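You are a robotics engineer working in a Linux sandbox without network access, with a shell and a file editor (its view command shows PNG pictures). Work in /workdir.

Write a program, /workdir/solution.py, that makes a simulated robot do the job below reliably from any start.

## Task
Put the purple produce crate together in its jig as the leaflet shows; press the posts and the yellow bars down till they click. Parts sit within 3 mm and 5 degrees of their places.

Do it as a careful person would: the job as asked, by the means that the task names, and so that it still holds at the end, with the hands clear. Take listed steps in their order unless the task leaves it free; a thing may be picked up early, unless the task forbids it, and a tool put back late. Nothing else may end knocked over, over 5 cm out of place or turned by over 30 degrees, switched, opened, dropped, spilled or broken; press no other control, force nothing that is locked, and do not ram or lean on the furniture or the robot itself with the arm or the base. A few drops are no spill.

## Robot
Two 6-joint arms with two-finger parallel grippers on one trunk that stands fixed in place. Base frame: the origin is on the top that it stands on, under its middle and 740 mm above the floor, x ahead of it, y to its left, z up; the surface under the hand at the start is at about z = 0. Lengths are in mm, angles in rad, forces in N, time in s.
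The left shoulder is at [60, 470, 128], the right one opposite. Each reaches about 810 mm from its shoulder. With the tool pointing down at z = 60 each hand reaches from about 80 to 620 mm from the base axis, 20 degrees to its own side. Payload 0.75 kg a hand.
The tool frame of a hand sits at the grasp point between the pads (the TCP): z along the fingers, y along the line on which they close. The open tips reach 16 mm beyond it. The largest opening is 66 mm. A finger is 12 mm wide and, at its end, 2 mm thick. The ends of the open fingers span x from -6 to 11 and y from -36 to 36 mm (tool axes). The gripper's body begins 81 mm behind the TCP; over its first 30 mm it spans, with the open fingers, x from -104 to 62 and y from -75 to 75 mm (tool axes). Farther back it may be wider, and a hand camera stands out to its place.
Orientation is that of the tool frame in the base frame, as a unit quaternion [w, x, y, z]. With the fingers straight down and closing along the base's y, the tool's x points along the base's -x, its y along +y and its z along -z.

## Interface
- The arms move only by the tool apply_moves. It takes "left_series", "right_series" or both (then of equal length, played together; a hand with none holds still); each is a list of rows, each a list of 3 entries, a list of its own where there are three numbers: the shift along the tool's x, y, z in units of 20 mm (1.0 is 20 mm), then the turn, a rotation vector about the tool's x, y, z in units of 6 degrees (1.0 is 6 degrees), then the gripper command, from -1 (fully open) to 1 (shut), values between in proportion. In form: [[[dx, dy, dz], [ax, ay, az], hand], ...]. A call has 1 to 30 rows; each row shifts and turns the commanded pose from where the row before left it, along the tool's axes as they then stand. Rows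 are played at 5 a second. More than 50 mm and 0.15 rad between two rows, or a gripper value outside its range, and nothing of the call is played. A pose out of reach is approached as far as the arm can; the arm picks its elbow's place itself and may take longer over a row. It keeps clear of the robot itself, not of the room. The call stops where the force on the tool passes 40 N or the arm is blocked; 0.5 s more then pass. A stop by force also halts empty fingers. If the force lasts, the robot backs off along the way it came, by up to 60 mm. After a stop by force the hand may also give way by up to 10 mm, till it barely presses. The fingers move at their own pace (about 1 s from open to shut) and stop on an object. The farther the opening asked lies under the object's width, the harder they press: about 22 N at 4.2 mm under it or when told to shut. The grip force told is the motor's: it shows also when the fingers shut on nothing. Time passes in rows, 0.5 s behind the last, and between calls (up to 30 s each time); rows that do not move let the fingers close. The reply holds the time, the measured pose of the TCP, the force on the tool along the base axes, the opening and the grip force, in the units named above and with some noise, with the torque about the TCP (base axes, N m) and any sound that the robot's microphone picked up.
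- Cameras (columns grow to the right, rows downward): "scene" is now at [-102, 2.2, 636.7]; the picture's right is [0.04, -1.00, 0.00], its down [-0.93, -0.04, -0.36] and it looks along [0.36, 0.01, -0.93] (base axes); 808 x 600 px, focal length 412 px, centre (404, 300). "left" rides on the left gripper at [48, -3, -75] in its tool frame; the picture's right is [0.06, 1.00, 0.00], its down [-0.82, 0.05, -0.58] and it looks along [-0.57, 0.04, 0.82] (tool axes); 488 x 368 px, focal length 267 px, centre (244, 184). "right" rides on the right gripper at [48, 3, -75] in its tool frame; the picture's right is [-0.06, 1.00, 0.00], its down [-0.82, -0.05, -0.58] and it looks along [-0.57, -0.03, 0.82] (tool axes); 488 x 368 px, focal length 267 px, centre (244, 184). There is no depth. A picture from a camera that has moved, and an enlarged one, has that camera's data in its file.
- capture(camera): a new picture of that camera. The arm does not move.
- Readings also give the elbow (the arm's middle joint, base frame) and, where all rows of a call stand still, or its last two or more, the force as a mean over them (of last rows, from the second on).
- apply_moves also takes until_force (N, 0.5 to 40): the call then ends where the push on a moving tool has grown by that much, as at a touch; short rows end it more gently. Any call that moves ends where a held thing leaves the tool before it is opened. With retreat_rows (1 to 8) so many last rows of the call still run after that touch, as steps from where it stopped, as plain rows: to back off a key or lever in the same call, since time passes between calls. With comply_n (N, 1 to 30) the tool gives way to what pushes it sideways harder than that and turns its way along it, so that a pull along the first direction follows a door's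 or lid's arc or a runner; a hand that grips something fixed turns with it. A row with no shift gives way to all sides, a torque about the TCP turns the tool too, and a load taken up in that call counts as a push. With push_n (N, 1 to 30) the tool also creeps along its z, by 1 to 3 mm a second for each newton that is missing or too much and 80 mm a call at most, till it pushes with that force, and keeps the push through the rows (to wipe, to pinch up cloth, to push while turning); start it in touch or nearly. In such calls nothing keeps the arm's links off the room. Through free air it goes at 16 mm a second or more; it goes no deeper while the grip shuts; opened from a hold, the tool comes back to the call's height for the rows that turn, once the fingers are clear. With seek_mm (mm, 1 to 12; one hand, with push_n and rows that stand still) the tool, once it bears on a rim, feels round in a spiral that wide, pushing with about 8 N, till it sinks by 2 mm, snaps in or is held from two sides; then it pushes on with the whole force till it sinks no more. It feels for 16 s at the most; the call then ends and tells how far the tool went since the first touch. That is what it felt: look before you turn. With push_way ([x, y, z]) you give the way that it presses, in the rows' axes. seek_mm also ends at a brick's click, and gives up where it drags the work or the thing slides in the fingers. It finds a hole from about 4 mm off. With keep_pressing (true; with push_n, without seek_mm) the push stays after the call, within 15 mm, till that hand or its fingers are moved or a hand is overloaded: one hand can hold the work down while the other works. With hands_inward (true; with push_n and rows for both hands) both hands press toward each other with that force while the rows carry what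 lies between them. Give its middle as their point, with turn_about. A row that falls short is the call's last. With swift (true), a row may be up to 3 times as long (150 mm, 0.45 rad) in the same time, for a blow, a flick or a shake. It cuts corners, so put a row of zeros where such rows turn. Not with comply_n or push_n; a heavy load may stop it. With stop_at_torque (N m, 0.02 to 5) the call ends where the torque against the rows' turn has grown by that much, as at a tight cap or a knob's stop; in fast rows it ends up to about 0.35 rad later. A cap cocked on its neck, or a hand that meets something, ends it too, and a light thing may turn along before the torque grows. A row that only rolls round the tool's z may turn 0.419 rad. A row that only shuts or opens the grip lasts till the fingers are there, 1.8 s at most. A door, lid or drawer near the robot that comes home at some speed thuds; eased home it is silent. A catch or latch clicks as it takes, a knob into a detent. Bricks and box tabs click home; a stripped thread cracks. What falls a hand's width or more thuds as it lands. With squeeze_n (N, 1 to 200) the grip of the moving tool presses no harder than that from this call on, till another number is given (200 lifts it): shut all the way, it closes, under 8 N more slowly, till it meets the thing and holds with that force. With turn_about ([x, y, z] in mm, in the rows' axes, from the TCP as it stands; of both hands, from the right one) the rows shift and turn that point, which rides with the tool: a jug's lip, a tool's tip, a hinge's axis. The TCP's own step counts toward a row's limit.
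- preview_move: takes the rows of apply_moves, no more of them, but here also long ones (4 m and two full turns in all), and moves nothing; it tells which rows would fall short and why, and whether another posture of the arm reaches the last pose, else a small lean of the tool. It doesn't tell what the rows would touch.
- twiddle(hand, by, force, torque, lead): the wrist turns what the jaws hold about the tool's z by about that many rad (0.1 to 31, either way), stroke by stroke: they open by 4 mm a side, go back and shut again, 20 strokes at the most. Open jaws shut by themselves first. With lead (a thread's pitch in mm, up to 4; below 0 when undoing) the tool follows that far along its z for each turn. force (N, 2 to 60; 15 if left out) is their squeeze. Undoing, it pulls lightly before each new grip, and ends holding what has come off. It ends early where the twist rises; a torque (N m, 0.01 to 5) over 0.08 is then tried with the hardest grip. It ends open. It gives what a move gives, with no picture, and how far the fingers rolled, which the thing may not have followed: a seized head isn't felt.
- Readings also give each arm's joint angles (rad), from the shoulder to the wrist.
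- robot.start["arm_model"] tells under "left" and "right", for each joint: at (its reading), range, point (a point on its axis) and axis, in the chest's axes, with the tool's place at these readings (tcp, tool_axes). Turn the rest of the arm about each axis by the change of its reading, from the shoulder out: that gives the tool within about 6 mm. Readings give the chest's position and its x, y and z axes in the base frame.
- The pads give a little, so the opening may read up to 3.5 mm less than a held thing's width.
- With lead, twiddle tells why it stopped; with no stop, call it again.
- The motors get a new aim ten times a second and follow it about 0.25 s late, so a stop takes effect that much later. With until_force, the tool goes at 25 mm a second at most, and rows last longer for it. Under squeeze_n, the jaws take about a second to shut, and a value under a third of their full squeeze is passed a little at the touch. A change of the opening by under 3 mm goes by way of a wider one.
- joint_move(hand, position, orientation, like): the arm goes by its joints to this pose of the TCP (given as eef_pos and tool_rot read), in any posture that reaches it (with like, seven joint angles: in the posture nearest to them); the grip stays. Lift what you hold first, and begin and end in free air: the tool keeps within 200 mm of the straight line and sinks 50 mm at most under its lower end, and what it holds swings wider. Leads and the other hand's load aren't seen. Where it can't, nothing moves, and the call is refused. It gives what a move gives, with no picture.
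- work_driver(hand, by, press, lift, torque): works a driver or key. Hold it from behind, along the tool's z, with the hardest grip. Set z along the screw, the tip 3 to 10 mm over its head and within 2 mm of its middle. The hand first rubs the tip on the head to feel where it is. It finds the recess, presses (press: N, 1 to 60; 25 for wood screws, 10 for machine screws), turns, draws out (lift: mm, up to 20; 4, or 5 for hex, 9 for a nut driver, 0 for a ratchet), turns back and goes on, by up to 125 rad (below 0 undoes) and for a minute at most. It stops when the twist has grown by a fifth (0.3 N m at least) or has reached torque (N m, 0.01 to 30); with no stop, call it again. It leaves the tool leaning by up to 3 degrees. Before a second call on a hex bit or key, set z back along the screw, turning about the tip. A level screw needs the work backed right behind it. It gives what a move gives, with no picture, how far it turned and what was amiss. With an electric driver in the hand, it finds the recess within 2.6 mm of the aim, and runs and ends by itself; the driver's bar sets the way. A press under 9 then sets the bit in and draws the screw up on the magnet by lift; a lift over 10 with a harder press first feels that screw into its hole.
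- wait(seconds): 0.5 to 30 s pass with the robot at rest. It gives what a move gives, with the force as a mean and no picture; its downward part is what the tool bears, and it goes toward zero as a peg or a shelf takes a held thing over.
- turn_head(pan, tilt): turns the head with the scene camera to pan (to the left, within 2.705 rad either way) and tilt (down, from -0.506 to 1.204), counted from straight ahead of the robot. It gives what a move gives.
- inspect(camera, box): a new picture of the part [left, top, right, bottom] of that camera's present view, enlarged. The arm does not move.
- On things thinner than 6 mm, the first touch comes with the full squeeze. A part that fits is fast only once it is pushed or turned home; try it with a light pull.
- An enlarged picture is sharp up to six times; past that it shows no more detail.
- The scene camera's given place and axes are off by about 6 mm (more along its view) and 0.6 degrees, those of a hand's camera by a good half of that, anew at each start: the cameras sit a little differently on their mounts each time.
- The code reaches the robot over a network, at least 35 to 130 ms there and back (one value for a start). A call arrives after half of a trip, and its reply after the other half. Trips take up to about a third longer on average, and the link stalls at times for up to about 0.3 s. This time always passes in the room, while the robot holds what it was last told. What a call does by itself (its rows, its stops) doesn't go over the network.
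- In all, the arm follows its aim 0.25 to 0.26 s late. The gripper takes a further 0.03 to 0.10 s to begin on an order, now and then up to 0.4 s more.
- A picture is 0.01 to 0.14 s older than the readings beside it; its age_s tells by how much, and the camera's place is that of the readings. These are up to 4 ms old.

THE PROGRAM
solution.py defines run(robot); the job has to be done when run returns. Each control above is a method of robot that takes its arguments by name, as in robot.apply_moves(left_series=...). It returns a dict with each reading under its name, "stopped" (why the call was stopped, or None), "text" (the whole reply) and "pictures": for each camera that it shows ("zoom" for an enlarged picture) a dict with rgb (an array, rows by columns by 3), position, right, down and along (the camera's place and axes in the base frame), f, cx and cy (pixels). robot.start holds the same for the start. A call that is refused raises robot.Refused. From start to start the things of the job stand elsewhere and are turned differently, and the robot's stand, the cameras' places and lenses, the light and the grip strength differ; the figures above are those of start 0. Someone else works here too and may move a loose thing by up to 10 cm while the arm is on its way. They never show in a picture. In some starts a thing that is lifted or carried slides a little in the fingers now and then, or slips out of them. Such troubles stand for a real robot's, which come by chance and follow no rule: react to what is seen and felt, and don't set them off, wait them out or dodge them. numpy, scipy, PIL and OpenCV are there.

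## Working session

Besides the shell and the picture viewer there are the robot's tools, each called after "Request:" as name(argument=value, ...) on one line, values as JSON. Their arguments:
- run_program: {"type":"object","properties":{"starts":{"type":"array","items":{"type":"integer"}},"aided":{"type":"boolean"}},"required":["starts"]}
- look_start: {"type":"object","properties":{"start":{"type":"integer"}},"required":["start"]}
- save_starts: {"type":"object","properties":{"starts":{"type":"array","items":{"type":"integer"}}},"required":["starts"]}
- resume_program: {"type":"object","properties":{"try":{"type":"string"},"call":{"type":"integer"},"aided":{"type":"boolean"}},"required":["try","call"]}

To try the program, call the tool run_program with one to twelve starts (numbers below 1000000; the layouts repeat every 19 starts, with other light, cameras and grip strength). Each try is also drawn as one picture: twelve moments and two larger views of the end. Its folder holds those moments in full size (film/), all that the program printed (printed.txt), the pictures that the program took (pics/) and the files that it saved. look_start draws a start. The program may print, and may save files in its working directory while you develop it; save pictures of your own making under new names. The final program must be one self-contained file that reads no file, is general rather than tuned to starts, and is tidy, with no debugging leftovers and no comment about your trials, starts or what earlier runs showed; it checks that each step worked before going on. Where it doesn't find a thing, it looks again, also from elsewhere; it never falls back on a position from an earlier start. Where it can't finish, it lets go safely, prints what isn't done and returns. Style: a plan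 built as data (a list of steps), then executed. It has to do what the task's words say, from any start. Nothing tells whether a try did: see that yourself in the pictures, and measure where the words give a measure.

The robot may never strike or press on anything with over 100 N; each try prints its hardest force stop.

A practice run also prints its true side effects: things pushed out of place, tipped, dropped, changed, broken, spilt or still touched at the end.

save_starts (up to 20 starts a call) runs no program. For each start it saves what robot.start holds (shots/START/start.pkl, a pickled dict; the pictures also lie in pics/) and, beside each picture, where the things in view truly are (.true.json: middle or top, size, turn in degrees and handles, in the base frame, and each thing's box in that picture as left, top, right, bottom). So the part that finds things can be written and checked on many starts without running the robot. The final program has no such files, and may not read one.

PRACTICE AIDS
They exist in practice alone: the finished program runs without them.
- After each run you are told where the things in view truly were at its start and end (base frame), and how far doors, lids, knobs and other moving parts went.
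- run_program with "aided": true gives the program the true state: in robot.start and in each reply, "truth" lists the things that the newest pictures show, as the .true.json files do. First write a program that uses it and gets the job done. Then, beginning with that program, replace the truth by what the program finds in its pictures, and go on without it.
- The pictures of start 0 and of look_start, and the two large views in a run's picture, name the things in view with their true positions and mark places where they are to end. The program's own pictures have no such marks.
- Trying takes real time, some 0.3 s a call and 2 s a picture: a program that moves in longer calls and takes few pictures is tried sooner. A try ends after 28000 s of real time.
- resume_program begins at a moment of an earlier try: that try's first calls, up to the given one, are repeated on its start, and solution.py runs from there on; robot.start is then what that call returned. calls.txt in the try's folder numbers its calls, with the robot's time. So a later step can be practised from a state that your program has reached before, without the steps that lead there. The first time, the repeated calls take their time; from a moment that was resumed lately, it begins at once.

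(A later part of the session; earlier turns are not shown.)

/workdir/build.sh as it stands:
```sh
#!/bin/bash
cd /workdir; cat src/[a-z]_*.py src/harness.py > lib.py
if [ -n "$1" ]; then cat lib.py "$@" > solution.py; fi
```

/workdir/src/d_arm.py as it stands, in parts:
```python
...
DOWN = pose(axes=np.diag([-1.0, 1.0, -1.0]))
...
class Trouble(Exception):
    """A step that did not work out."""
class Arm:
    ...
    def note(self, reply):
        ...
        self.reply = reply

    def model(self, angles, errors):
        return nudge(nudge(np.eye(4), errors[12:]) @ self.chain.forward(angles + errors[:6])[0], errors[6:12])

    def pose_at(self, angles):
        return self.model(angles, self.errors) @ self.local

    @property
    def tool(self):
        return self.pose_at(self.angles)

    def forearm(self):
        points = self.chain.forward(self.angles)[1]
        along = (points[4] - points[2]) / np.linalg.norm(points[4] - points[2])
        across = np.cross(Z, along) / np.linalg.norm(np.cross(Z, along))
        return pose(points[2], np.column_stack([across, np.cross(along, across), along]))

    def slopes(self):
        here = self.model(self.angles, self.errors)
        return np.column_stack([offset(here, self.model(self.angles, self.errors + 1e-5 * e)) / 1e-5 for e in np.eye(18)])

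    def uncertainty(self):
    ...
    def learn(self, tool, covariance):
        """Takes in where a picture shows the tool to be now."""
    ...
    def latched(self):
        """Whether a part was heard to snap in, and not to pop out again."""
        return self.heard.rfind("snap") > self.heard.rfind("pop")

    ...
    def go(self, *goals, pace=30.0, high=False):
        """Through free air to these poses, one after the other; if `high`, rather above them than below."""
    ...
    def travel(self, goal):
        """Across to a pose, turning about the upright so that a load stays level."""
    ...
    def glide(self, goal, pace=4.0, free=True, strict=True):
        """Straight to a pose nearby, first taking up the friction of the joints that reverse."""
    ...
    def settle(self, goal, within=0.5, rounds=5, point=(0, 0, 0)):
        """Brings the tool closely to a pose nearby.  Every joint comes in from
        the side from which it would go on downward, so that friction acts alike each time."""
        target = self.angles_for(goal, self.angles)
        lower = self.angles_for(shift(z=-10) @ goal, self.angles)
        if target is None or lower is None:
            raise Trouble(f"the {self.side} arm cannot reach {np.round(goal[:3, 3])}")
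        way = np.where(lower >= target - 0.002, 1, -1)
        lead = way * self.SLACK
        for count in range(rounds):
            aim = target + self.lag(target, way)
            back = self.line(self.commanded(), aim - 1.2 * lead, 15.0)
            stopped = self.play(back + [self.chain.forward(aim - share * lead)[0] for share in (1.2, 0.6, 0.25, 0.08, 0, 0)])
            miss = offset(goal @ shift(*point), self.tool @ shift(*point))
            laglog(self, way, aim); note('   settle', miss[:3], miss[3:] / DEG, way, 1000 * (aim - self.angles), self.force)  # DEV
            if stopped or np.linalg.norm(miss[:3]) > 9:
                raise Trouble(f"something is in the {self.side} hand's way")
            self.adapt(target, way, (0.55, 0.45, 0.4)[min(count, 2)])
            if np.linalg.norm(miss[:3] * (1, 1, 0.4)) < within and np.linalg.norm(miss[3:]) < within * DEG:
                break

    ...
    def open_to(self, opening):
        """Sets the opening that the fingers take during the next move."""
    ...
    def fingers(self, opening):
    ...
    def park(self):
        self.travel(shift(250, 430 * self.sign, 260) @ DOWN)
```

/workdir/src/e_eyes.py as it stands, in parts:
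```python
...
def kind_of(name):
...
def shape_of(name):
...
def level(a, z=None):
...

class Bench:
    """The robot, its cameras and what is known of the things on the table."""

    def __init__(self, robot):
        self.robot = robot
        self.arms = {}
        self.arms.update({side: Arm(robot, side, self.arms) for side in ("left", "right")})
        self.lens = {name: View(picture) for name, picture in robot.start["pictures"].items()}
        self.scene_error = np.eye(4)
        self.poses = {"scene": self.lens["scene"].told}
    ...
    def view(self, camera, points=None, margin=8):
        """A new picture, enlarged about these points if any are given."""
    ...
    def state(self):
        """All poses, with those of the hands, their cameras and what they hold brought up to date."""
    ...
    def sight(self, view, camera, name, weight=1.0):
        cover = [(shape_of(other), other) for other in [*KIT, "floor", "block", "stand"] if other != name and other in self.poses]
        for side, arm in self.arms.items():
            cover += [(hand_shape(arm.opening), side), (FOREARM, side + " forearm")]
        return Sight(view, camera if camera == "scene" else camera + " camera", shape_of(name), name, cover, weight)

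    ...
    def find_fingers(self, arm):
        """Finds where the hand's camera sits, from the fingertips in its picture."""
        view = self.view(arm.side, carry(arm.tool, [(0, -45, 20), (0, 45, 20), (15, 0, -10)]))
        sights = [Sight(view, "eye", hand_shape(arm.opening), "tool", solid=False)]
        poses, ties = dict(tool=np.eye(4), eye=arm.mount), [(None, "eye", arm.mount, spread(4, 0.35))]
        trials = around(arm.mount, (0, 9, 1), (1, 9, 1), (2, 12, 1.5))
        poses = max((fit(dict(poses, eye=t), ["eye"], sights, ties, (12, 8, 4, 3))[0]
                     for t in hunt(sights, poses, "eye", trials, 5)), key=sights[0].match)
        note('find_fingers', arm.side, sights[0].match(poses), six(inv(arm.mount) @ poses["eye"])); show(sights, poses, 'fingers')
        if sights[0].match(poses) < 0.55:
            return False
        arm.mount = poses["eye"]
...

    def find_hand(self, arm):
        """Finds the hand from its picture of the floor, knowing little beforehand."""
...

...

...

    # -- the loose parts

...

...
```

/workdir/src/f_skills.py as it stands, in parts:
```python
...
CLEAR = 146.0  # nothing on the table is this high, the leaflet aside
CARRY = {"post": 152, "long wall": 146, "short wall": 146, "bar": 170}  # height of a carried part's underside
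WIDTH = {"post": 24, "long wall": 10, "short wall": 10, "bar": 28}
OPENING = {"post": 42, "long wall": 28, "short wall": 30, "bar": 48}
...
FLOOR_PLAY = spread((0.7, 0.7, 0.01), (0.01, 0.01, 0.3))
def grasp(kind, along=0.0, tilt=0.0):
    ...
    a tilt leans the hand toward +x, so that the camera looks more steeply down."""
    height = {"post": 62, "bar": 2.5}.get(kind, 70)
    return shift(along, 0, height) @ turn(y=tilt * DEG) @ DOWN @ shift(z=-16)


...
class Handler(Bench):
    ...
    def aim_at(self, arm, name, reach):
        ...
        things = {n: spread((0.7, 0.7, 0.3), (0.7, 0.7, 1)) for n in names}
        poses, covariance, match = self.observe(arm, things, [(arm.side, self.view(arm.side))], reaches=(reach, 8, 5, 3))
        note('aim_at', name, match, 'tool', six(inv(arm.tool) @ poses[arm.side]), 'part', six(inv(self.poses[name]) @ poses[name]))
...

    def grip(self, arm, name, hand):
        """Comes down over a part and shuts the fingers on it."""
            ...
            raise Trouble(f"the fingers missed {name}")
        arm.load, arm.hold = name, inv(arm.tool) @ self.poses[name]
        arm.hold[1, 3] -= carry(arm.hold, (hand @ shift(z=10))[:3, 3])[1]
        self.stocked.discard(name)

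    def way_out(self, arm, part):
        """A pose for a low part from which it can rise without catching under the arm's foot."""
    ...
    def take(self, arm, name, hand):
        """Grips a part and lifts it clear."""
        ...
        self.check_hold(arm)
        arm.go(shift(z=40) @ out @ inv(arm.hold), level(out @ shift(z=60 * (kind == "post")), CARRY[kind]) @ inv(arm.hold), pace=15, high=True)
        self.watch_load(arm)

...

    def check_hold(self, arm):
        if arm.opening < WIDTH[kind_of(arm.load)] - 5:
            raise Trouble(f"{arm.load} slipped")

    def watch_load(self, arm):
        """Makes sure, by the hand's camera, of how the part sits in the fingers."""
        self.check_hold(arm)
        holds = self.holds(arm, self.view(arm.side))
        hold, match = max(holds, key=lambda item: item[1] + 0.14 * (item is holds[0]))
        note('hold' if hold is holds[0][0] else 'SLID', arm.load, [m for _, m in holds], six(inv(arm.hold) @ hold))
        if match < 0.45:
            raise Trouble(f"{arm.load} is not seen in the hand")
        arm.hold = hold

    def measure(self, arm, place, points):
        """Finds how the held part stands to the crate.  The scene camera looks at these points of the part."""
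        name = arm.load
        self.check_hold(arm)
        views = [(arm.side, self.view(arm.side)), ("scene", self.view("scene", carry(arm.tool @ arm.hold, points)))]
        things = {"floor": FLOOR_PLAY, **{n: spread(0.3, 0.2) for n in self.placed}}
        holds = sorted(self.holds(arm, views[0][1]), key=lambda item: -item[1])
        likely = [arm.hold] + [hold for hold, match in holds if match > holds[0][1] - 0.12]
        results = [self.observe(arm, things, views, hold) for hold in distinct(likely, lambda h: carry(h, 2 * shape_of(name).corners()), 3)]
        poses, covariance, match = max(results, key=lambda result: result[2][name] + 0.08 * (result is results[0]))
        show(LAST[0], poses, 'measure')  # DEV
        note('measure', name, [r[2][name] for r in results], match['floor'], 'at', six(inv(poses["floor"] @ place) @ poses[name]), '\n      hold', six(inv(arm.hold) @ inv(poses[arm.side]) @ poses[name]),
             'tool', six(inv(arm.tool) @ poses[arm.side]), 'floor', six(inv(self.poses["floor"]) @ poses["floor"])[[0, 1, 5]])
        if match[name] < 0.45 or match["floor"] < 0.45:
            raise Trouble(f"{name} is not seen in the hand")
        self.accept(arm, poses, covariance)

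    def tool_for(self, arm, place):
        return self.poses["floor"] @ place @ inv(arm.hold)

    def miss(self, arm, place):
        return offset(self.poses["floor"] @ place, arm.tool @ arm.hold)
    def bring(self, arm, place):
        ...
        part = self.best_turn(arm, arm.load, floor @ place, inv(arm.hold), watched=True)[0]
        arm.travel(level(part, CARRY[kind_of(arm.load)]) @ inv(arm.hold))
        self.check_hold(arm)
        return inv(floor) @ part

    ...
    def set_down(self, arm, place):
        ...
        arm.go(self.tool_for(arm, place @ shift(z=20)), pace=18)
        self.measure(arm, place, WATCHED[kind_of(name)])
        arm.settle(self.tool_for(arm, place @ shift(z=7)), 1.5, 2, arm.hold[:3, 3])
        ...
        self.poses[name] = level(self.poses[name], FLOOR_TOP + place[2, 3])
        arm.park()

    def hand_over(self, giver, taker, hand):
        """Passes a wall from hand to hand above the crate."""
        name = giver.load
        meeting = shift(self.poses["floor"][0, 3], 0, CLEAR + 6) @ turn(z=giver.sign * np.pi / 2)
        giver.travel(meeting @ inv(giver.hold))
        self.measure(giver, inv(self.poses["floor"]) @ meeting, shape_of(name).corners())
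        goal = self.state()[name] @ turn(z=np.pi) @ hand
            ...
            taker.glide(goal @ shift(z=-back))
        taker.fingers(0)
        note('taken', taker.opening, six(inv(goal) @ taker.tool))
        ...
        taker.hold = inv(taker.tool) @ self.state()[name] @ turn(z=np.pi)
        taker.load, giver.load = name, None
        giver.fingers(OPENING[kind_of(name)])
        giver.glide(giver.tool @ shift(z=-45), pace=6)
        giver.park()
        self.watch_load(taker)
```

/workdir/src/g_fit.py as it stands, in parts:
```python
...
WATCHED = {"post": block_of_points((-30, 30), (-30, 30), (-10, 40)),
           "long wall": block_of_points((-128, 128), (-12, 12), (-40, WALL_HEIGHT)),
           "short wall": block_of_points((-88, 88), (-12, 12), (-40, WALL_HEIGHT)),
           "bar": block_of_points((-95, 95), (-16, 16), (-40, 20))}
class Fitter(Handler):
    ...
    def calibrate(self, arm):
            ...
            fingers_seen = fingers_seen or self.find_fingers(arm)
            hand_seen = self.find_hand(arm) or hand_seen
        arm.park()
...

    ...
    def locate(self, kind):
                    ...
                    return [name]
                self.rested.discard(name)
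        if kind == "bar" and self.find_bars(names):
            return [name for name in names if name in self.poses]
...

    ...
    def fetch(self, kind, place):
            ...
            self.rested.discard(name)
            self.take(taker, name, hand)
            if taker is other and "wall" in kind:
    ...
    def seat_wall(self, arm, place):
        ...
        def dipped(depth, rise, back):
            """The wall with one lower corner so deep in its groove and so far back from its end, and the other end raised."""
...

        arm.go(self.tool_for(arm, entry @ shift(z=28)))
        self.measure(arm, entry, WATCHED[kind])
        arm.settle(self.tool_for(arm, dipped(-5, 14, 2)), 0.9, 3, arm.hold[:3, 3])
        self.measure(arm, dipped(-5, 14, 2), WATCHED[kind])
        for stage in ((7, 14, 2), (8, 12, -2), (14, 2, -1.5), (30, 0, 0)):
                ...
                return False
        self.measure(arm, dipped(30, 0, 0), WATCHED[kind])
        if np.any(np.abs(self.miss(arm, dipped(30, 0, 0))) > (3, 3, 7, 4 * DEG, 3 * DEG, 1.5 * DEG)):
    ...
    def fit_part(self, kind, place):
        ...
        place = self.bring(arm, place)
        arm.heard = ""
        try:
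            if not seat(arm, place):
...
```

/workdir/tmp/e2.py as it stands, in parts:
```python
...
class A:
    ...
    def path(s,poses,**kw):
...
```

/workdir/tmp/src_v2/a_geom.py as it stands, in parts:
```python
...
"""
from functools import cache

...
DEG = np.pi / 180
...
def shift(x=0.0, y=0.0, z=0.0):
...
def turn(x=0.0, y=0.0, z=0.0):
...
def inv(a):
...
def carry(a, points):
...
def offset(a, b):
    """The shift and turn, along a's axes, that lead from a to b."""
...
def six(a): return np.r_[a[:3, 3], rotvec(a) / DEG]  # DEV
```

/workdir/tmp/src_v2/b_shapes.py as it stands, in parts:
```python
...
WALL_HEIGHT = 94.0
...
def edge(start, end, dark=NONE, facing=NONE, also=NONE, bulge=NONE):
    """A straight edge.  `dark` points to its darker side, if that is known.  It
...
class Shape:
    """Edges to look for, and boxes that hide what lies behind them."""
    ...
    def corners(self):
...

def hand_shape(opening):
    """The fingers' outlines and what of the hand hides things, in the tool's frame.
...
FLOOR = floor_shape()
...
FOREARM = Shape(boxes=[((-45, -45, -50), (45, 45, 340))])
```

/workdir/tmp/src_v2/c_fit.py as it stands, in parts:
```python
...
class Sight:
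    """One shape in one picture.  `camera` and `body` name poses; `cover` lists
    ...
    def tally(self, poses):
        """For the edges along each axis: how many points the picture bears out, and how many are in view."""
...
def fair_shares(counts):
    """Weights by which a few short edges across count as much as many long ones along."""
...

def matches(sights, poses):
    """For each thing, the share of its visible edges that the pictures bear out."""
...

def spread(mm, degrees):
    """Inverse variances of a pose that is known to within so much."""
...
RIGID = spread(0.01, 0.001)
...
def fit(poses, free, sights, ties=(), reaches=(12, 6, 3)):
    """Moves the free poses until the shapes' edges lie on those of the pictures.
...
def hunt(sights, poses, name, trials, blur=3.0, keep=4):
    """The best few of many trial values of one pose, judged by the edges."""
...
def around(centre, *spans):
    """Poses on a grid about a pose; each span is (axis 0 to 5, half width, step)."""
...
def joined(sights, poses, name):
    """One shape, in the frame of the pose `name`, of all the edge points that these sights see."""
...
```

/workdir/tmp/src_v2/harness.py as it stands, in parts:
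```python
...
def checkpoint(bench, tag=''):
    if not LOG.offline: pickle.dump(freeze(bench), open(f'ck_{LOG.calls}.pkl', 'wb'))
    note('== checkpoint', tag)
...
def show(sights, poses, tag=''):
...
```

View /workdir/tmp/a.png

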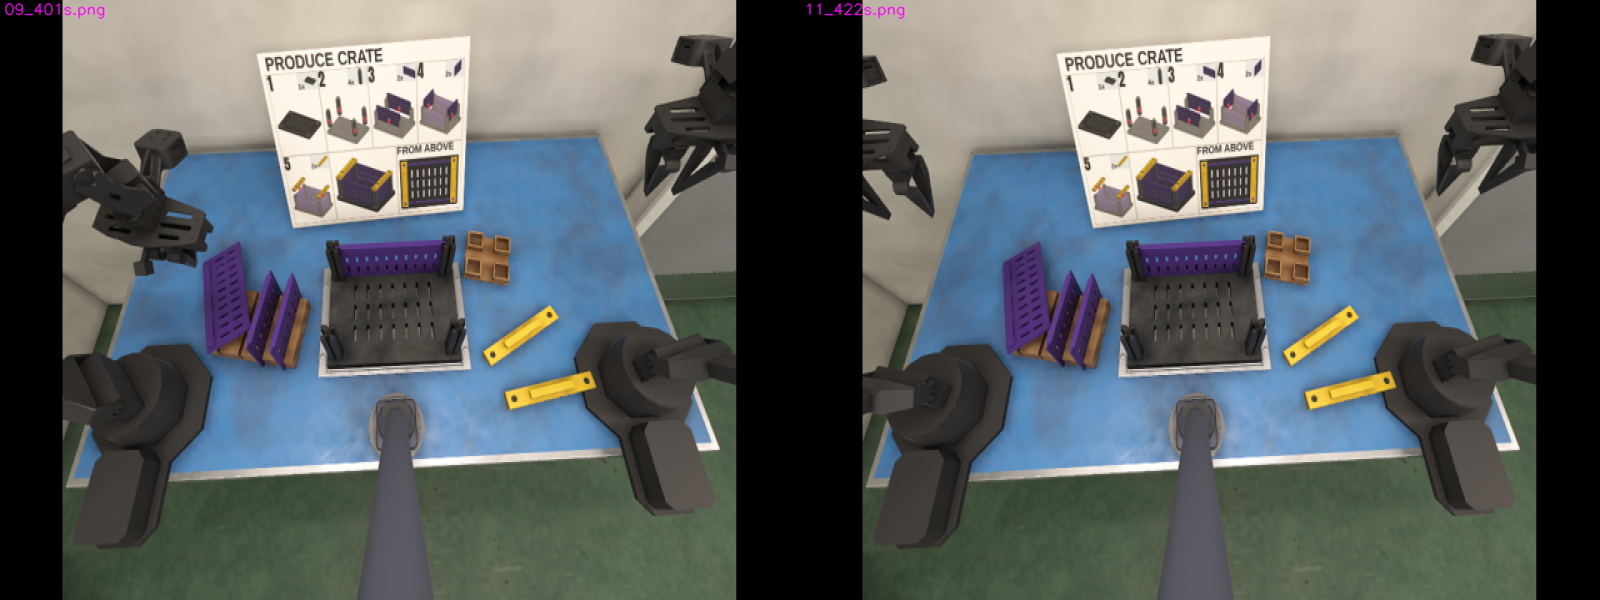

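```bash
cd /workdir; python3 - <<'EOF'
def sub(path, old, new):
    s=open(path).read(); assert s.count(old)==1,(path,old,s.count(old)); open(path,'w').write(s.replace(old,new))
def cut(path, a, b, new):
    s=open(path).read(); i=s.index(a); j=s.index(b,i) if b else len(s); open(path,'w').write(s[:i]+new+s[j:])
B,C,D,E,F,G=('src/'+n for n in ('b_shapes.py','c_fit.py','d_arm.py','e_eyes.py','f_skills.py','g_fit.py'))
cut(B,'def hand_shape(opening)','@cache','''def fingers_shape(opening):
    """The fingers in the tool's frame, which has the middle of the fingertips at z = 16."""
    half, edges, boxes = opening / 2, [], []
    for s in (1, -1):
        edges += [edge((4.85, s * half, 16), (-4.85, s * half, 16), s * Y),
                  edge((-4.85, s * half, 16), (-18.5, s * (half + 3.85), -20), s * Y),
                  edge((4.85, s * (half + 2.46), 16), (11.33, s * (half + 12.33), -12), -s * Y)]
        for low, high, wide, thick in ((6, 16, 7, 6), (-6, 6, 10, 10), (-20, -6, 14, 15), (-40, -20, 19, 22), (-81, -40, 26, 32)):
            boxes.append(np.sort([(-wide, s * half, low), (wide, s * (half + thick), high)], 0))
    return Shape(edges, boxes, halo=1.5)


def hand_shape(opening):
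    """The fingers with the gripper's body and its camera."""
    body = [((-110, -30, -150), (0, 30, -81)), ((-32, -78, -125), (28, 78, -81)), ((-40, -40, -250), (40, 40, -125)),
            ((53, -16, -100), (66, 16, -68)), ((25, -16, -125), (66, 16, -84))]
    return Shape(boxes=[*body, *fingers_shape(opening).boxes], halo=1.5)


''')
cut(C,'def matches(sights','def spread(','''def matches(sights, poses, fair=True):
    """For each thing, the share of its visible edges that the pictures bear out."""
    sums, shares = {}, {}
    for sight in sights:
        sums[sight.body] = sums.get(sight.body, 0) + sight.tally(poses)
    for name, (good, counts) in sums.items():
        weights = fair_shares(counts) if fair else np.ones(3)
        shares[name] = good @ weights / max(counts @ weights, 10)
    return shares


''')
sub(D,'''        self.travel(shift(250, 430 * self.sign, 260) @ DOWN)''','''        """Out of the way, with the hand's camera watching the crate from the side."""
        goal = shift(265, 400 * self.sign, 270) @ turn(z=-self.sign * np.pi / 2) @ DOWN @ turn(y=-30 * DEG)
        if np.linalg.norm(offset(goal, self.tool) * (1, 1, 1, 200, 200, 200)) > 25:
            self.travel(goal)''')
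sub(D,'''    @property
    def tool(self):''','''    @property
    def other(self):
        return next(arm for arm in self.both.values() if arm is not self)

    @property
    def tool(self):''')
sub(D,'''        for count in range(rounds):
''','''        for count in range(rounds):
            if self.latched:
                raise Trouble(f"the {self.side} hand's load is fast")
''')
sub(E,'''            cover += [(hand_shape(arm.opening), side), (FOREARM, side + " forearm")]''','''            cover += [((fingers_shape if side == camera else hand_shape)(arm.opening), side), (FOREARM, side + " forearm")]''')
sub(E,'Sight(view, "eye", hand_shape(arm.opening)','Sight(view, "eye", fingers_shape(arm.opening)')
cut(E,'    def find_hand(self','    # -- the loose parts','''    def find_hand(self, arm, view):
        """Finds the hand from its picture of the crate, knowing little beforehand."""
        eye, poses, doubt = arm.side + " camera", self.state(), arm.uncertainty()
        crate = joined([self.sight(view, arm.side, name) for name in ["floor", *self.placed]], poses, "floor")
        sights = [Sight(view, eye, crate, "floor", solid=False)]
        wide = np.clip(3 * np.sqrt(np.diag(doubt))[3:], 1.5 * DEG, 10 * DEG)
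        step = wide.max() / 12
        wrist = around(arm.tool @ shift(z=-200), (3, wide[0], step), (4, wide[1], step), (5, wide[2], 2 * step))
        ties = [(arm.side, eye, arm.mount, RIGID), (None, arm.side, arm.tool, np.linalg.inv(doubt))]
        fits = [fit({**poses, eye: t, arm.side: t @ inv(arm.mount)}, [arm.side, eye], sights, ties, (10, 6, 4, 3))
                for t in [poses[eye]] + hunt(sights, poses, eye, wrist @ shift(z=200) @ arm.mount, 5, 3)]
        poses, covariance = max(fits, key=lambda f: sights[0].match(f[0]))
        note('find_hand', arm.side, [sights[0].match(f[0]) for f in fits], six(inv(arm.tool) @ poses[arm.side]))
        if sights[0].match(poses) < 0.5:
            return False
        arm.learn(poses[arm.side], covariance[:6, :6])
        return True

    def observe(self, things, views, reaches=(12, 6, 4, 3), fair=True):
        """Fits the hands that took these pictures, what they hold and the things named.

        `things` tells for each how well it is known; `views` has a picture by camera."""
        poses, free, ties, names = self.state(), [], [], list(things)
        for arm in (self.arms[side] for side in views if side in self.arms):
            free += [arm.side, arm.side + " camera"]
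            ties += [(None, arm.side, arm.tool, np.linalg.inv(arm.uncertainty())), (arm.side, arm.side + " camera", arm.mount, RIGID)]
            if arm.load:
                names.append(arm.load)
                ties.append((arm.side, arm.load, arm.hold, spread((2, 0.4, 2), (1.5, 3, 1.5))))
        ties += [("floor", name, self.placed[name], known) if name in self.placed else (None, name, poses[name], known)
                 for name, known in things.items()]
        sights = [self.sight(view, camera, name) for camera, view in views.items() for name in names]
        poses, covariance = fit(poses, free + names, sights, ties, reaches)
        doubts = {name: covariance[6 * i:6 * i + 6, 6 * i:6 * i + 6] for i, name in enumerate(free) if name in self.arms}
        global LAST; LAST = sights  # DEV
        return Finding(poses, doubts, matches(sights, poses, fair))

    def accept(self, finding):
        show(LAST, finding.poses, 'ok')  # DEV
        for side, doubt in finding.doubts.items():
            arm = self.arms[side]
            arm.learn(finding.poses[side], doubt)
            if arm.load:
                arm.hold = inv(finding.poses[side]) @ finding.poses[arm.load]
        self.poses.update(finding.poses)

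    def search_hold(self, arm, views, poses, swings):
        """Searches for where a part may have slid or swung to in the fingers.  Returns the best hold and its match."""
        name, tool = arm.load, poses[arm.side]
        sights = [self.sight(view, camera, name) for camera, view in views.items()]
        fall = tool[:3, :3].T @ -Z + 0.1 * Z
        pinch = tool @ shift(z=5) @ turn(y=np.arctan2(fall[0], fall[2]))
        slides = around(shift(z=18), (0, 6, 2), (2, 30, 1.5), (4, 15 * DEG, 1.5 * DEG))
        fits = []
        for swing in swings:
            swung = turn(y=swing * DEG) @ inv(pinch) @ poses[name]
            for start in hunt(sights, {**poses, name: pinch @ swung}, name, pinch @ slides @ swung, 5, 3):
                fits.append(fit({**poses, name: start}, [name], sights, [(None, name, start, spread(2, 2))], (8, 5, 3))[0])
        match, found = max(((matches(sights, found)[name], found) for found in fits), key=lambda item: item[0])
        return inv(tool) @ found[name], match

''')
sub(E,'''class Bench:
''','''# The outcome of a fit: all poses, the covariance of each hand that looked, and how well each thing matches.
Finding = namedtuple("Finding", "poses doubts match")


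class Bench:
''')
sub('src/a_geom.py','from functools import cache','from collections import namedtuple\nfrom functools import cache')
sub(F,'CARRY = {"post": 182','CARRY = {"post": 182') if 0 else None
sub(F,'''CARRY = {"post": 152, "long wall": 146, "short wall": 146, "bar": 170}''','''CARRY = {"post": 180, "long wall": 170, "short wall": 170, "bar": 185}''')
sub(F,'''{"post": 62, "bar": 2.5}.get(kind, 70)''','''{"post": 60, "bar": 2.5}.get(kind, WALL_HEIGHT - 33 * np.cos(tilt * DEG))''')
cut(F,'        poses, covariance, match = self.observe(arm, things, [(arm.side','    def grip(','''        found = self.observe(things, {arm.side: self.view(arm.side)}, (reach, 8, 5, 3), fair=False)
        note('aim_at', name, found.match, 'tool', six(inv(arm.tool) @ found.poses[arm.side]), 'part', six(inv(self.poses[name]) @ found.poses[name]))
        if found.match[name] < 0.45:
            raise Trouble(f"{name} is not where it was")
        self.accept(found)

''')
sub(F,'''        arm.load, arm.hold = name, inv(arm.tool) @ self.poses[name]
''','''        arm.load, arm.hold, arm.heard = name, inv(arm.tool) @ self.poses[name], ""
''')
sub(F,'''pace=15, high=True)
        self.watch_load(arm)''','''pace=15, high=True)
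        self.check_hold(arm)''')
cut(F,'    def check_hold(self','    def tool_for(','''    def check_hold(self, arm):
        if arm.opening < 2:
            raise Trouble(f"{arm.load} slipped")

    def measure(self, arm, points, margin=10):
        """Finds how the held part stands to the crate.  The other cameras look at these points of the part."""
        name, other = arm.load, arm.other
        self.check_hold(arm)
        points = carry(arm.tool @ arm.hold, points)
        points = np.vstack([points + margin * way for way in (X, -X, Y, -Y, Z, -Z)])
        views = {arm.side: self.view(arm.side), "scene": self.view("scene", points),
                 other.side: self.view(other.side, np.vstack([points, carry(self.poses["floor"], FLOOR.corners())]))}
        if not self.find_hand(other, views[other.side]):
            del views[other.side]
        found = self.observe(self.crate(), views)
        first, was = found.match[name], arm.hold  # DEV
        for swings in ((0,), (30, -30, 60, -60, 90, -90)):
            hold, match = self.search_hold(arm, views, found.poses, swings)
            if match > max(found.match[name] + 0.06, 0.5):
                note('SLID', name, found.match[name], match, six(inv(arm.hold) @ hold))
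                arm.hold = hold
                found = self.observe(self.crate(), views)
            if found.match[name] > 0.55:
                break
        note('measure', name, [first, match, found.match[name], found.match['floor']], 'hold', six(inv(was) @ inv(found.poses[arm.side]) @ found.poses[name]), 'tool', six(inv(arm.tool) @ found.poses[arm.side]))
        if found.match[name] < 0.45 or found.match["floor"] < 0.45:
            show(LAST, found.poses, 'bad')  # DEV
            raise Trouble(f"{name} is not seen in the hand")
        self.accept(found)

    def crate(self):
        """What there is of the crate, with how far each part may be from where it was."""
        return {"floor": FLOOR_PLAY, **{name: spread(0.3, 0.2) for name in self.placed}}

''')
sub(F,'''        arm.travel(level(part, CARRY[kind_of(arm.load)]) @ inv(arm.hold))
        self.check_hold(arm)
''','''        arm.travel(level(part, CARRY[kind_of(arm.load)]) @ inv(arm.hold))
        self.measure(arm, shape_of(arm.load).corners(), 45)
''')
sub(F,'self.measure(arm, place, WATCHED[kind_of(name)])','self.measure(arm, WATCHED[kind_of(name)])')
cut(F,'        self.measure(giver,','        taker.fingers(0)','''        self.measure(giver, shape_of(name).corners(), 35)
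        goal = self.state()[name] @ turn(z=np.pi) @ hand
        taker.open_to(OPENING[kind_of(name)])
        taker.travel(goal @ shift(-40, 0, -70))
        taker.go(goal @ shift(z=-55), pace=12)
        for back in (42, 0):
            self.measure(giver, shape_of(name).corners())
            goal = self.state()[name] @ turn(z=np.pi) @ hand
            taker.glide(goal @ shift(z=-back))
''')
sub(F,'''        taker.load, giver.load = name, None
''','''        taker.load, giver.load, taker.heard = name, None, ""
''')
sub(F,'''        giver.glide(giver.tool @ shift(z=-45), pace=6)
        giver.park()
        self.watch_load(taker)''','''        giver.glide(giver.tool @ shift(z=-55), pace=6)
        giver.park()
''')
sub(F,'CLEAR + 6) @ turn','CARRY[kind_of(name)]) @ turn')
s=open(G).read()
s=s.replace('self.measure(arm, place, ','self.measure(arm, ').replace('self.measure(arm, entry, ','self.measure(arm, ').replace('self.measure(arm, dipped(-5, 14, 2), ','self.measure(arm, ').replace('self.measure(arm, dipped(30, 0, 0), ','self.measure(arm, ')
s=s.replace('''        arm.heard = ""\n''','').replace('self.find_hand(arm) or','self.find_hand(arm, self.view(arm.side)) or')
open(G,'w').write(s)
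sub(G,'''        arm.park()
        if not (fingers_seen''','''        arm.park()
        self.find_hand(arm, self.view(arm.side))
        if not (fingers_seen''')
sub(G,'''        arm.go(self.tool_for(arm, entry @ shift(z=28)))
        self.measure(arm, WATCHED[kind])
''','''        arm.go(self.tool_for(arm, entry @ shift(z=24)), pace=18)
        self.measure(arm, WATCHED[kind])
''')
sub(G,'arm.opening < WIDTH[kind_of(arm.load)] - 5','arm.opening < 2')
EOF
sed -i 's/if not LOG.offline: pickle.dump(freeze(bench)/if LOG and not LOG.offline: pickle.dump(freeze(bench)/' src/harness.py
./build.sh tmp/whole.py;  (python3 tmp/t16.py 0 4 > tmp/o1.txt 2>&1 &  python3 tmp/t16.py 9 11 > tmp/o2.txt 2>&1; python3 tmp/t16.py 18 19 >> tmp/o2.txt; wait); cat tmp/o1.txt tmp/o2.txt
```

```text
0 (3.6) (1.8) 0.0 0.0 6.5 0.5 4.2 (0.5) (0.6)[39  0  0]g13 0.0 25s
1 (3.9) (1.8) 0.0 0.0 6.4 0.4 4.0 (1.0) (0.6) 0.7[55  0  0]g15 27s
2 (3.9) (1.8) 0.0 0.0 5.1 4.3 3.2 (0.4) (0.6)[11  0  0]g13 0.0 25s
3 (3.9) (1.8) 0.9 0.1 6.6 0.6 4.6 (0.3) (0.6)[19  0  0]g15 0.2 25s
9 (3.8) (1.8) 0.0 0.0 6.4 20.1 3.7 (0.3) (0.6)[23  0  0]g14 0.3[51  0  0]g16 29s
10 (4.0) (1.8) 0.0 0.0 6.5 1.2 5.4 (0.4) (0.7) 5.4 29s
18 (4.0) (1.8) 0.0 0.0 9.6 7.1 4.4 (1.7) (0.6)[31  0  0]g14 9.1[ 47 -10   0]g10 31s
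```

```bash
cd /workdir; sed -i 's/(-20, -6, 14, 15), (-40, -20, 19, 22), (-81, -40, 26, 32))/(-18, -6, 14, 14), (-28, -18, 17, 17), (-40, -28, 19, 22), (-81, -40, 26, 32))/' src/b_shapes.py; ./build.sh tmp/whole.py; (python3 tmp/t16.py 0 3 > tmp/o1.txt 2>&1 &  python3 tmp/t16.py 9 11 > tmp/o2.txt 2>&1; python3 tmp/t16.py 18 19 >> tmp/o2.txt; wait); cat tmp/o1.txt tmp/o2.txt
```

```text
0 (3.6) (1.8) 0.0 0.0 2.5 0.5 1.0 (0.5) (0.6)[39  0  0]g13 0.0 21s
1 (3.9) (1.8) 0.0 0.0 2.5 0.4 1.0 (1.0) (0.6) 0.6[55  0  0]g15 22s
2 (3.9) (1.8) 0.0 0.0 2.5 1.2 0.9 (0.4) (0.6)[11  0  0]g13 0.0 21s
9 (3.8) (1.8) 0.0 0.0 2.4 17.7 1.0 (0.3) (0.6)[23  0  0]g14 0.3[51  0  0]g16 26s
10 (4.0) (1.8) 0.0 0.0 2.5 1.0 1.3 (0.4) (0.7) 5.4 25s
18 (4.0) (1.8) 0.0 0.0 4.7 2.5 1.1 (1.7) (0.6)[31  0  0]g14 9.1[ 47 -10   0]g10 27s
```

Request:
run_program(starts=[41,45,52])

```text
start 41: the program ran to its end; ended at 339 s after 201 calls; force stops 0; side effects: kd post is still touched; kd post is still touched; picture: runs/017_start41/film.png
truly, at the start (base frame, mm): long crate wall middle [121.0, 333.0, 55.0], turned 11.0 degrees; long crate wall middle [129.0, 290.0, 55.0], turned 11.0 degrees; short crate wall middle [137.0, 247.0, 55.0], turned 11.0 degrees; short crate wall middle [145.0, 204.0, 55.0], turned 11.0 degrees; corner post middle [300.0, -251.0, 67.0], turned -95.0 degrees; corner post middle [362.0, -257.0, 67.0], turned -95.0 degrees; corner post middle [295.0, -313.0, 67.0], turned -95.0 degrees; corner post middle [356.0, -319.0, 67.0], turned -95.0 degrees; stacking bar middle [51.0, -173.0, 10.0], turned 5.0 degrees; stacking bar middle [193.0, -322.0, 10.0], turned -28.0 degrees; leaflet middle [466.0, 57.0, 133.0], turned -96.0 degrees; post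 block middle [328.0, -285.0, 10.0], turned -95.0 degrees; crate floor middle [199.0, 0.0, 14.0], turned -90.0 degrees; wall stand middle [133.0, 271.0, 15.0], turned -79.0 degrees
truly, at the end (base frame, mm): long crate wall middle [121.0, 333.0, 55.0], turned 11.0 degrees; long crate wall middle [129.0, 290.0, 55.0], turned 11.0 degrees; short crate wall middle [137.0, 247.0, 55.0], turned 11.0 degrees; short crate wall middle [145.0, 204.0, 55.0], turned 11.0 degrees; corner post middle [59.0, -10.0, 67.0], turned -100.0 degrees; corner post middle [178.0, -6.0, 36.0], turned 92.0 degrees; corner post middle [274.0, 115.0, 71.0], turned -90.0 degrees; corner post middle [122.0, -4.0, 240.0], turned 90.0 degrees; stacking bar middle [51.0, -173.0, 10.0], turned 5.0 degrees; stacking bar middle [193.0, -322.0, 10.0], turned -28.0 degrees; crate floor middle [199.0, 0.0, 14.0], turned -90.0 degrees; wall stand middle [133.0, 271.0, 15.0], turned -79.0 degrees; leaflet middle [466.0, 57.0, 133.0], turned -96.0 degrees; post block middle [328.0, -285.0, 10.0], turned -95.0 degrees
the near left post the left hand's load is fast
the near left post something is in the right hand's way
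the near left post no post is to be seen

start 45: the program ran to its end; ended at 392 s after 235 calls; force stops 0; side effects: none; picture: runs/017_start45/film.png
truly, at the start (base frame, mm): long crate wall middle [205.0, 360.0, 55.0], turned 36.0 degrees; long crate wall middle [231.0, 324.0, 55.0], turned 36.0 degrees; short crate wall middle [257.0, 289.0, 55.0], turned 36.0 degrees; short crate wall middle [283.0, 253.0, 55.0], turned 36.0 degrees; corner post middle [223.0, -249.0, 67.0], turned -61.0 degrees; corner post middle [277.0, -219.0, 67.0], turned -61.0 degrees; corner post middle [254.0, -303.0, 67.0], turned -61.0 degrees; corner post middle [308.0, -273.0, 67.0], turned -61.0 degrees; stacking bar middle [33.0, -225.0, 10.0], turned 5.0 degrees; stacking bar middle [132.0, -273.0, 10.0], turned -8.0 degrees; leaflet middle [481.0, 54.0, 133.0], turned -82.0 degrees; post block middle [266.0, -261.0, 10.0], turned -61.0 degrees; crate floor middle [199.0, 0.0, 14.0], turned -90.0 degrees; wall stand middle [242.0, 308.0, 15.0], turned -54.0 degrees
truly, at the end (base frame, mm): long crate wall middle [205.0, 360.0, 55.0], turned 36.0 degrees; long crate wall middle [231.0, 324.0, 55.0], turned 36.0 degrees; short crate wall middle [257.0, 289.0, 55.0], turned 36.0 degrees; short crate wall middle [283.0, 253.0, 55.0], turned 36.0 degrees; corner post middle [274.0, -114.0, 71.0], turned -180.0 degrees; corner post middle [123.0, 116.0, 71.0], turned 91.0 degrees; corner post middle [254.0, -303.0, 67.0], turned -61.0 degrees; corner post middle [273.0, 116.0, 71.0], turned -90.0 degrees; stacking bar middle [33.0, -225.0, 10.0], turned 5.0 degrees; stacking bar middle [132.0, -273.0, 10.0], turned -8.0 degrees; wall stand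 middle [242.0, 308.0, 15.0], turned -54.0 degrees; post block middle [266.0, -261.0, 10.0], turned -61.0 degrees; leaflet middle [481.0, 54.0, 133.0], turned -82.0 degrees
the near right post the right hand's load is fast
the near right post the right hand's load is fast
the near right post the right hand's load is fast

start 52: the program ran to its end; ended at 286 s after 171 calls; force stops 0; side effects: kd post is still touched; picture: runs/017_start52/film.png
truly, at the start (base frame, mm): long crate wall middle [261.0, 369.0, 55.0], turned -20.0 degrees; long crate wall middle [246.0, 327.0, 55.0], turned -20.0 degrees; short crate wall middle [231.0, 286.0, 55.0], turned -20.0 degrees; short crate wall middle [216.0, 245.0, 55.0], turned -20.0 degrees; corner post middle [266.0, -277.0, 67.0], turned -74.0 degrees; corner post middle [325.0, -260.0, 67.0], turned -74.0 degrees; corner post middle [282.0, -337.0, 67.0], turned -74.0 degrees; corner post middle [342.0, -320.0, 67.0], turned -74.0 degrees; stacking bar middle [20.0, -274.0, 10.0], turned -4.0 degrees; stacking bar middle [181.0, -275.0, 10.0], turned 16.0 degrees; leaflet middle [525.0, -12.0, 133.0], turned -91.0 degrees; crate floor middle [199.0, 0.0, 14.0], turned -90.0 degrees; post block middle [304.0, -299.0, 10.0], turned -74.0 degrees; wall stand middle [239.0, 309.0, 15.0], turned -110.0 degrees
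truly, at the end (base frame, mm): long crate wall middle [261.0, 369.0, 55.0], turned -20.0 degrees; long crate wall middle [246.0, 327.0, 55.0], turned -20.0 degrees; short crate wall middle [231.0, 286.0, 55.0], turned -20.0 degrees; short crate wall middle [216.0, 245.0, 55.0], turned -20.0 degrees; corner post middle [274.0, 115.0, 71.0], turned 90.0 degrees; corner post middle [125.0, -6.0, 256.0], turned -180.0 degrees; corner post middle [124.0, 60.0, 36.0], turned 90.0 degrees; corner post middle [342.0, -320.0, 67.0], turned -74.0 degrees; stacking bar middle [20.0, -274.0, 10.0], turned -4.0 degrees; stacking bar middle [181.0, -275.0, 10.0], turned 16.0 degrees; crate floor middle [199.0, 0.0, 14.0], turned -90.0 degrees; wall stand middle [239.0, 309.0, 15.0], turned -110.0 degrees; post block middle [303.0, -299.0, 10.0], turned -74.0 degrees; leaflet middle [525.0, -12.0, 133.0], turned -91.0 degrees
the near left post the left hand's load is fast
the near left post post 2 is not seen in the hand
the near left post no post is to be seen
```

```bash
cd /workdir; cat > tmp/ed.py <<'EOF'
def sub(path, old, new):
    s=open(path).read(); assert s.count(old)==1,(path,old,s.count(old)); open(path,'w').write(s.replace(old,new))
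def cut(path, a, b, new):
    s=open(path).read(); assert s.count(a)==1,(path,a,s.count(a)); i=s.index(a); j=s.index(b,i) if b else len(s); open(path,'w').write(s[:i]+new+s[j:])
A,B,C,D,E,F,G=('/workdir/src/'+n for n in ('a_geom.py','b_shapes.py','c_fit.py','d_arm.py','e_eyes.py','f_skills.py','g_fit.py'))
EOF
python3 - <<'EOF'
import sys; sys.path[:0]=['/workdir/tmp']
from ed import *
sub(D,'''        """Whether a part was heard to snap in, and not to pop out again."""
        return self.heard''','''        """Whether the part in the fingers was heard to snap in, and not to pop out again."""
        return self.load is not None and self.heard''')
sub(G,'''            self.rested.discard(name)
            self.take(taker''','''            self.take(taker''')
sub(F,'''        self.stocked.discard(name)
''','''        self.stocked.discard(name)
        self.rested.discard(name)
''')
EOF
./build.sh tmp/whole.py; grep -hE 'measure|find_hand|SLID' runs/017_start45/log.txt | cut -c1-190 | head -32
```

```text
[18 29s] find_hand left [0.31, 0.82, 0.82, 0.82] [-5.96 -8.71 -1.84  1.57 -2.46 -4.12]
[20 34s] find_hand left [0.79, 0.79, 0.79, 0.79] [ 1.42 -0.45 -0.29  0.3  -0.31  0.03]
[22 38s] find_hand left [0.83, 0.83, 0.83, 0.83] [ 0.6   0.11 -0.17  0.09  0.    0.03]
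[24 43s] find_hand left [0.67, 0.76, 0.76, 0.67] [ 2.19 -2.76 -1.06  0.19  0.47  0.07]
[28 49s] find_hand right [0.43, 0.81, 0.81, 0.81] [ 1.64 -4.74 -1.14  2.58  0.82  0.26]
[31 55s] find_hand right [0.75, 0.75, 0.75, 0.75] [ 1.82 -0.61 -0.19  0.3  -0.57 -0.04]
[33 58s] find_hand right [0.81, 0.81, 0.81, 0.81] [-0.04  0.2  -0.08 -0.02  0.07  0.07]
[35 64s] find_hand right [0.74, 0.74, 0.74, 0.74] [ 1.8   0.64 -0.25 -0.04  0.78  0.12]
[50 89s] find_hand left [0.85, 0.85, 0.85, 0.85] [ 0.53 -0.95 -0.19 -0.14 -0.12 -0.04]
[50 89s] measure post 3 [0.71, 0.71, 0.71, 0.86] hold [-0.48  0.2  -0.01  0.46  0.22  0.31] tool [ 2.27  0.2  -1.04  0.12 -0.15  0.19]
[54 93s] find_hand left [0.78, 0.78, 0.77, 0.77] [ 0.3  -1.21  0.71 -0.13 -0.08 -0.02]
[54 93s] measure post 3 [0.73, 0.74, 0.73, 0.8] hold [-0.43  0.07  0.35  0.02  0.06 -0.08] tool [ 1.1   0.08 -0.25  0.16 -0.09  0.01]
[80 140s] find_hand right [0.83, 0.83, 0.83] [-0.67  0.35  0.51 -0.29  0.24  0.01]
[80 140s] measure post 3 [0.77, 0.77, 0.77, 0.86] hold [ 0.02  0.18 -0.27  0.28  0.12 -0.11] tool [ 0.42  1.23 -0.51  0.21  0.11 -0.02]
[84 144s] find_hand right [0.74, 0.74, 0.74, 0.75] [-0.28 -0.19  0.55 -0.06  0.02 -0.01]
[84 144s] measure post 3 [0.76, 0.76, 0.76, 0.84] hold [ 0.09  0.17 -0.33  0.11  0.08  0.1 ] tool [ 0.42 -0.12  0.61  0.05  0.03 -0.06]
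[87 153s]    said the left tool went since the first touch: [0.5, 0.1, -0.8] | heard: snap | stopped in row 3 (left hand): it sank and bears again, or is held from two sides; the commanded p
[110 193s] find_hand left [0.82, 0.82, 0.82] [ 0.21 -0.79  0.09 -0.13 -0.08 -0.08]
[110 193s] measure post 4 [0.74, 0.72, 0.74, 0.84] hold [ 0.22 -0.12 -0.23 -0.01  0.16  0.33] tool [-0.04  0.03 -1.36  0.21  0.08  0.05]
[114 196s] find_hand left [0.74, 0.74, 0.49, 0.74] [ 0.02  0.27  0.43  0.06 -0.04  0.03]
[114 196s] measure post 4 [0.76, 0.77, 0.76, 0.79] hold [-0.38 -0.1   0.29 -0.16  0.05  0.17] tool [ 0.76 -0.02 -0.21  0.01  0.11  0.  ]
[138 241s] find_hand right [0.82, 0.82, 0.82] [-0.43 -0.06  0.05 -0.12 -0.08 -0.07]
[138 241s] measure post 4 [0.74, 0.73, 0.74, 0.82] hold [-0.59  0.18  0.21  0.27  0.27  0.  ] tool [ 0.48  0.34 -0.52  0.28 -0.01  0.16]
[142 245s] find_hand right [0.77, 0.77, 0.77, 0.77] [-0.19  0.02  0.09  0.03  0.   -0.11]
[142 245s] measure post 4 [0.84, 0.84, 0.84, 0.81] hold [-0.72 -0.04  0.47  0.    0.14 -0.35] tool [-0.23 -0.25  0.35 -0.03  0.09  0.08]
[146 256s]    said the left tool went since the first touch: [0.5, -0.3, -0.9] | heard: snap | stopped in row 3 (left hand): it sank and bears again, or is held from two sides; the commanded
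[169 295s] find_hand left [0.81, 0.81] [ 0.15 -0.45  0.24 -0.12 -0.06 -0.15]
[169 295s] measure post 1 [0.85, 0.86, 0.85, 0.85] hold [-0.06  0.17 -2.33  0.35 -0.07  0.07] tool [-0.17  1.14  0.01  0.08 -0.21  0.14]
[173 299s] find_hand left [0.74, 0.74, 0.48] [ 0.42  0.51  0.3   0.07 -0.06 -0.  ]
[173 299s] measure post 1 [0.85, 0.85, 0.85, 0.84] hold [-0.27  0.08 -0.29  0.06  0.22  0.06] tool [ 0.5  -0.33  0.24  0.11 -0.09 -0.06]
[177 310s]    said the right tool went since the first touch: [0.2, 0.3, -0.8] | heard: snap | stopped in row 3 (right hand): it sank and bears again, or is held from two sides; the commande
```

Request:
run_program(starts=[41,45,52])

```text
start 41: the program ran to its end; ended at 847 s after 472 calls; force stops 0; side effects: none; picture: runs/018_start41/film.png
truly, at the start (base frame, mm): long crate wall middle [121.0, 333.0, 55.0], turned 11.0 degrees; long crate wall middle [129.0, 290.0, 55.0], turned 11.0 degrees; short crate wall middle [137.0, 247.0, 55.0], turned 11.0 degrees; short crate wall middle [145.0, 204.0, 55.0], turned 11.0 degrees; corner post middle [300.0, -251.0, 67.0], turned -95.0 degrees; corner post middle [362.0, -257.0, 67.0], turned -95.0 degrees; corner post middle [295.0, -313.0, 67.0], turned -95.0 degrees; corner post middle [356.0, -319.0, 67.0], turned -95.0 degrees; stacking bar middle [51.0, -173.0, 10.0], turned 5.0 degrees; stacking bar middle [193.0, -322.0, 10.0], turned -28.0 degrees; leaflet middle [466.0, 57.0, 133.0], turned -96.0 degrees; post block middle [328.0, -285.0, 10.0], turned -95.0 degrees; crate floor middle [199.0, 0.0, 14.0], turned -90.0 degrees; wall stand middle [133.0, 271.0, 15.0], turned -79.0 degrees
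truly, at the end (base frame, mm): long crate wall middle [124.0, 0.0, 71.0], turned 90.0 degrees; long crate wall middle [274.0, -1.0, 71.0], turned -90.0 degrees; short crate wall middle [198.0, -115.0, 71.0], turned 0.0 degrees; short crate wall middle [200.0, 114.0, 71.0], turned 0.0 degrees; corner post middle [124.0, 115.0, 71.0], turned 91.0 degrees; corner post middle [274.0, -115.0, 71.0], turned 90.0 degrees; corner post middle [274.0, 115.0, 71.0], turned -91.0 degrees; corner post middle [124.0, -115.0, 71.0], turned 90.0 degrees; stacking bar middle [199.0, 115.0, 129.0], turned 90.0 degrees; stacking bar middle [199.0, -115.0, 129.0], turned -90.0 degrees; post block middle [328.0, -285.0, 10.0], turned -95.0 degrees; wall stand middle [132.0, 272.0, 15.0], turned -79.0 degrees; leaflet middle [466.0, 57.0, 133.0], turned -96.0 degrees

start 45: the program ran to its end; ended at 850 s after 479 calls; force stops 0; side effects: none; picture: runs/018_start45/film.png
truly, at the start (base frame, mm): long crate wall middle [205.0, 360.0, 55.0], turned 36.0 degrees; long crate wall middle [231.0, 324.0, 55.0], turned 36.0 degrees; short crate wall middle [257.0, 289.0, 55.0], turned 36.0 degrees; short crate wall middle [283.0, 253.0, 55.0], turned 36.0 degrees; corner post middle [223.0, -249.0, 67.0], turned -61.0 degrees; corner post middle [277.0, -219.0, 67.0], turned -61.0 degrees; corner post middle [254.0, -303.0, 67.0], turned -61.0 degrees; corner post middle [308.0, -273.0, 67.0], turned -61.0 degrees; stacking bar middle [33.0, -225.0, 10.0], turned 5.0 degrees; stacking bar middle [132.0, -273.0, 10.0], turned -8.0 degrees; leaflet middle [481.0, 54.0, 133.0], turned -82.0 degrees; post block middle [266.0, -261.0, 10.0], turned -61.0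 degrees; crate floor middle [199.0, 0.0, 14.0], turned -90.0 degrees; wall stand middle [242.0, 308.0, 15.0], turned -54.0 degrees
truly, at the end (base frame, mm): long crate wall middle [123.0, 0.0, 71.0], turned 90.0 degrees; long crate wall middle [273.0, 1.0, 71.0], turned 90.0 degrees; short crate wall middle [197.0, -114.0, 71.0], turned 0.0 degrees; short crate wall middle [198.0, 115.0, 71.0], turned 0.0 degrees; corner post middle [273.0, -114.0, 71.0], turned -180.0 degrees; corner post middle [123.0, 116.0, 71.0], turned 90.0 degrees; corner post middle [123.0, -114.0, 71.0], turned -91.0 degrees; corner post middle [273.0, 116.0, 71.0], turned -90.0 degrees; stacking bar middle [198.0, 116.0, 129.0], turned -90.0 degrees; stacking bar middle [198.0, -114.0, 129.0], turned -90.0 degrees; wall stand middle [242.0, 309.0, 15.0], turned -54.0 degrees; post block middle [265.0, -261.0, 10.0], turned -61.0 degrees; leaflet middle [481.0, 54.0, 133.0], turned -82.0 degrees

start 52: the program ran to its end; ended at 379 s after 219 calls; force stops 0; side effects: none; picture: runs/018_start52/film.png
truly, at the start (base frame, mm): long crate wall middle [261.0, 369.0, 55.0], turned -20.0 degrees; long crate wall middle [246.0, 327.0, 55.0], turned -20.0 degrees; short crate wall middle [231.0, 286.0, 55.0], turned -20.0 degrees; short crate wall middle [216.0, 245.0, 55.0], turned -20.0 degrees; corner post middle [266.0, -277.0, 67.0], turned -74.0 degrees; corner post middle [325.0, -260.0, 67.0], turned -74.0 degrees; corner post middle [282.0, -337.0, 67.0], turned -74.0 degrees; corner post middle [342.0, -320.0, 67.0], turned -74.0 degrees; stacking bar middle [20.0, -274.0, 10.0], turned -4.0 degrees; stacking bar middle [181.0, -275.0,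 10.0], turned 16.0 degrees; leaflet middle [525.0, -12.0, 133.0], turned -91.0 degrees; crate floor middle [199.0, 0.0, 14.0], turned -90.0 degrees; post block middle [304.0, -299.0, 10.0], turned -74.0 degrees; wall stand middle [239.0, 309.0, 15.0], turned -110.0 degrees
truly, at the end (base frame, mm): long crate wall middle [261.0, 369.0, 55.0], turned -20.0 degrees; long crate wall middle [246.0, 327.0, 55.0], turned -20.0 degrees; short crate wall middle [231.0, 286.0, 55.0], turned -20.0 degrees; short crate wall middle [216.0, 245.0, 55.0], turned -20.0 degrees; corner post middle [275.0, 114.0, 71.0], turned 90.0 degrees; corner post middle [274.0, -116.0, 71.0], turned 180.0 degrees; corner post middle [125.0, 115.0, 71.0], turned 90.0 degrees; corner post middle [27.0, -120.0, 12.0], turned 69.0 degrees; stacking bar middle [20.0, -274.0, 10.0], turned -4.0 degrees; stacking bar middle [181.0, -275.0, 10.0], turned 16.0 degrees; wall stand middle [239.0, 309.0, 15.0], turned -110.0 degrees; post block middle [304.0, -299.0, 10.0], turned -74.0 degrees
the near right post post 2 slipped
the near right post no post is to be seen
the near right post no post is to be seen
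```

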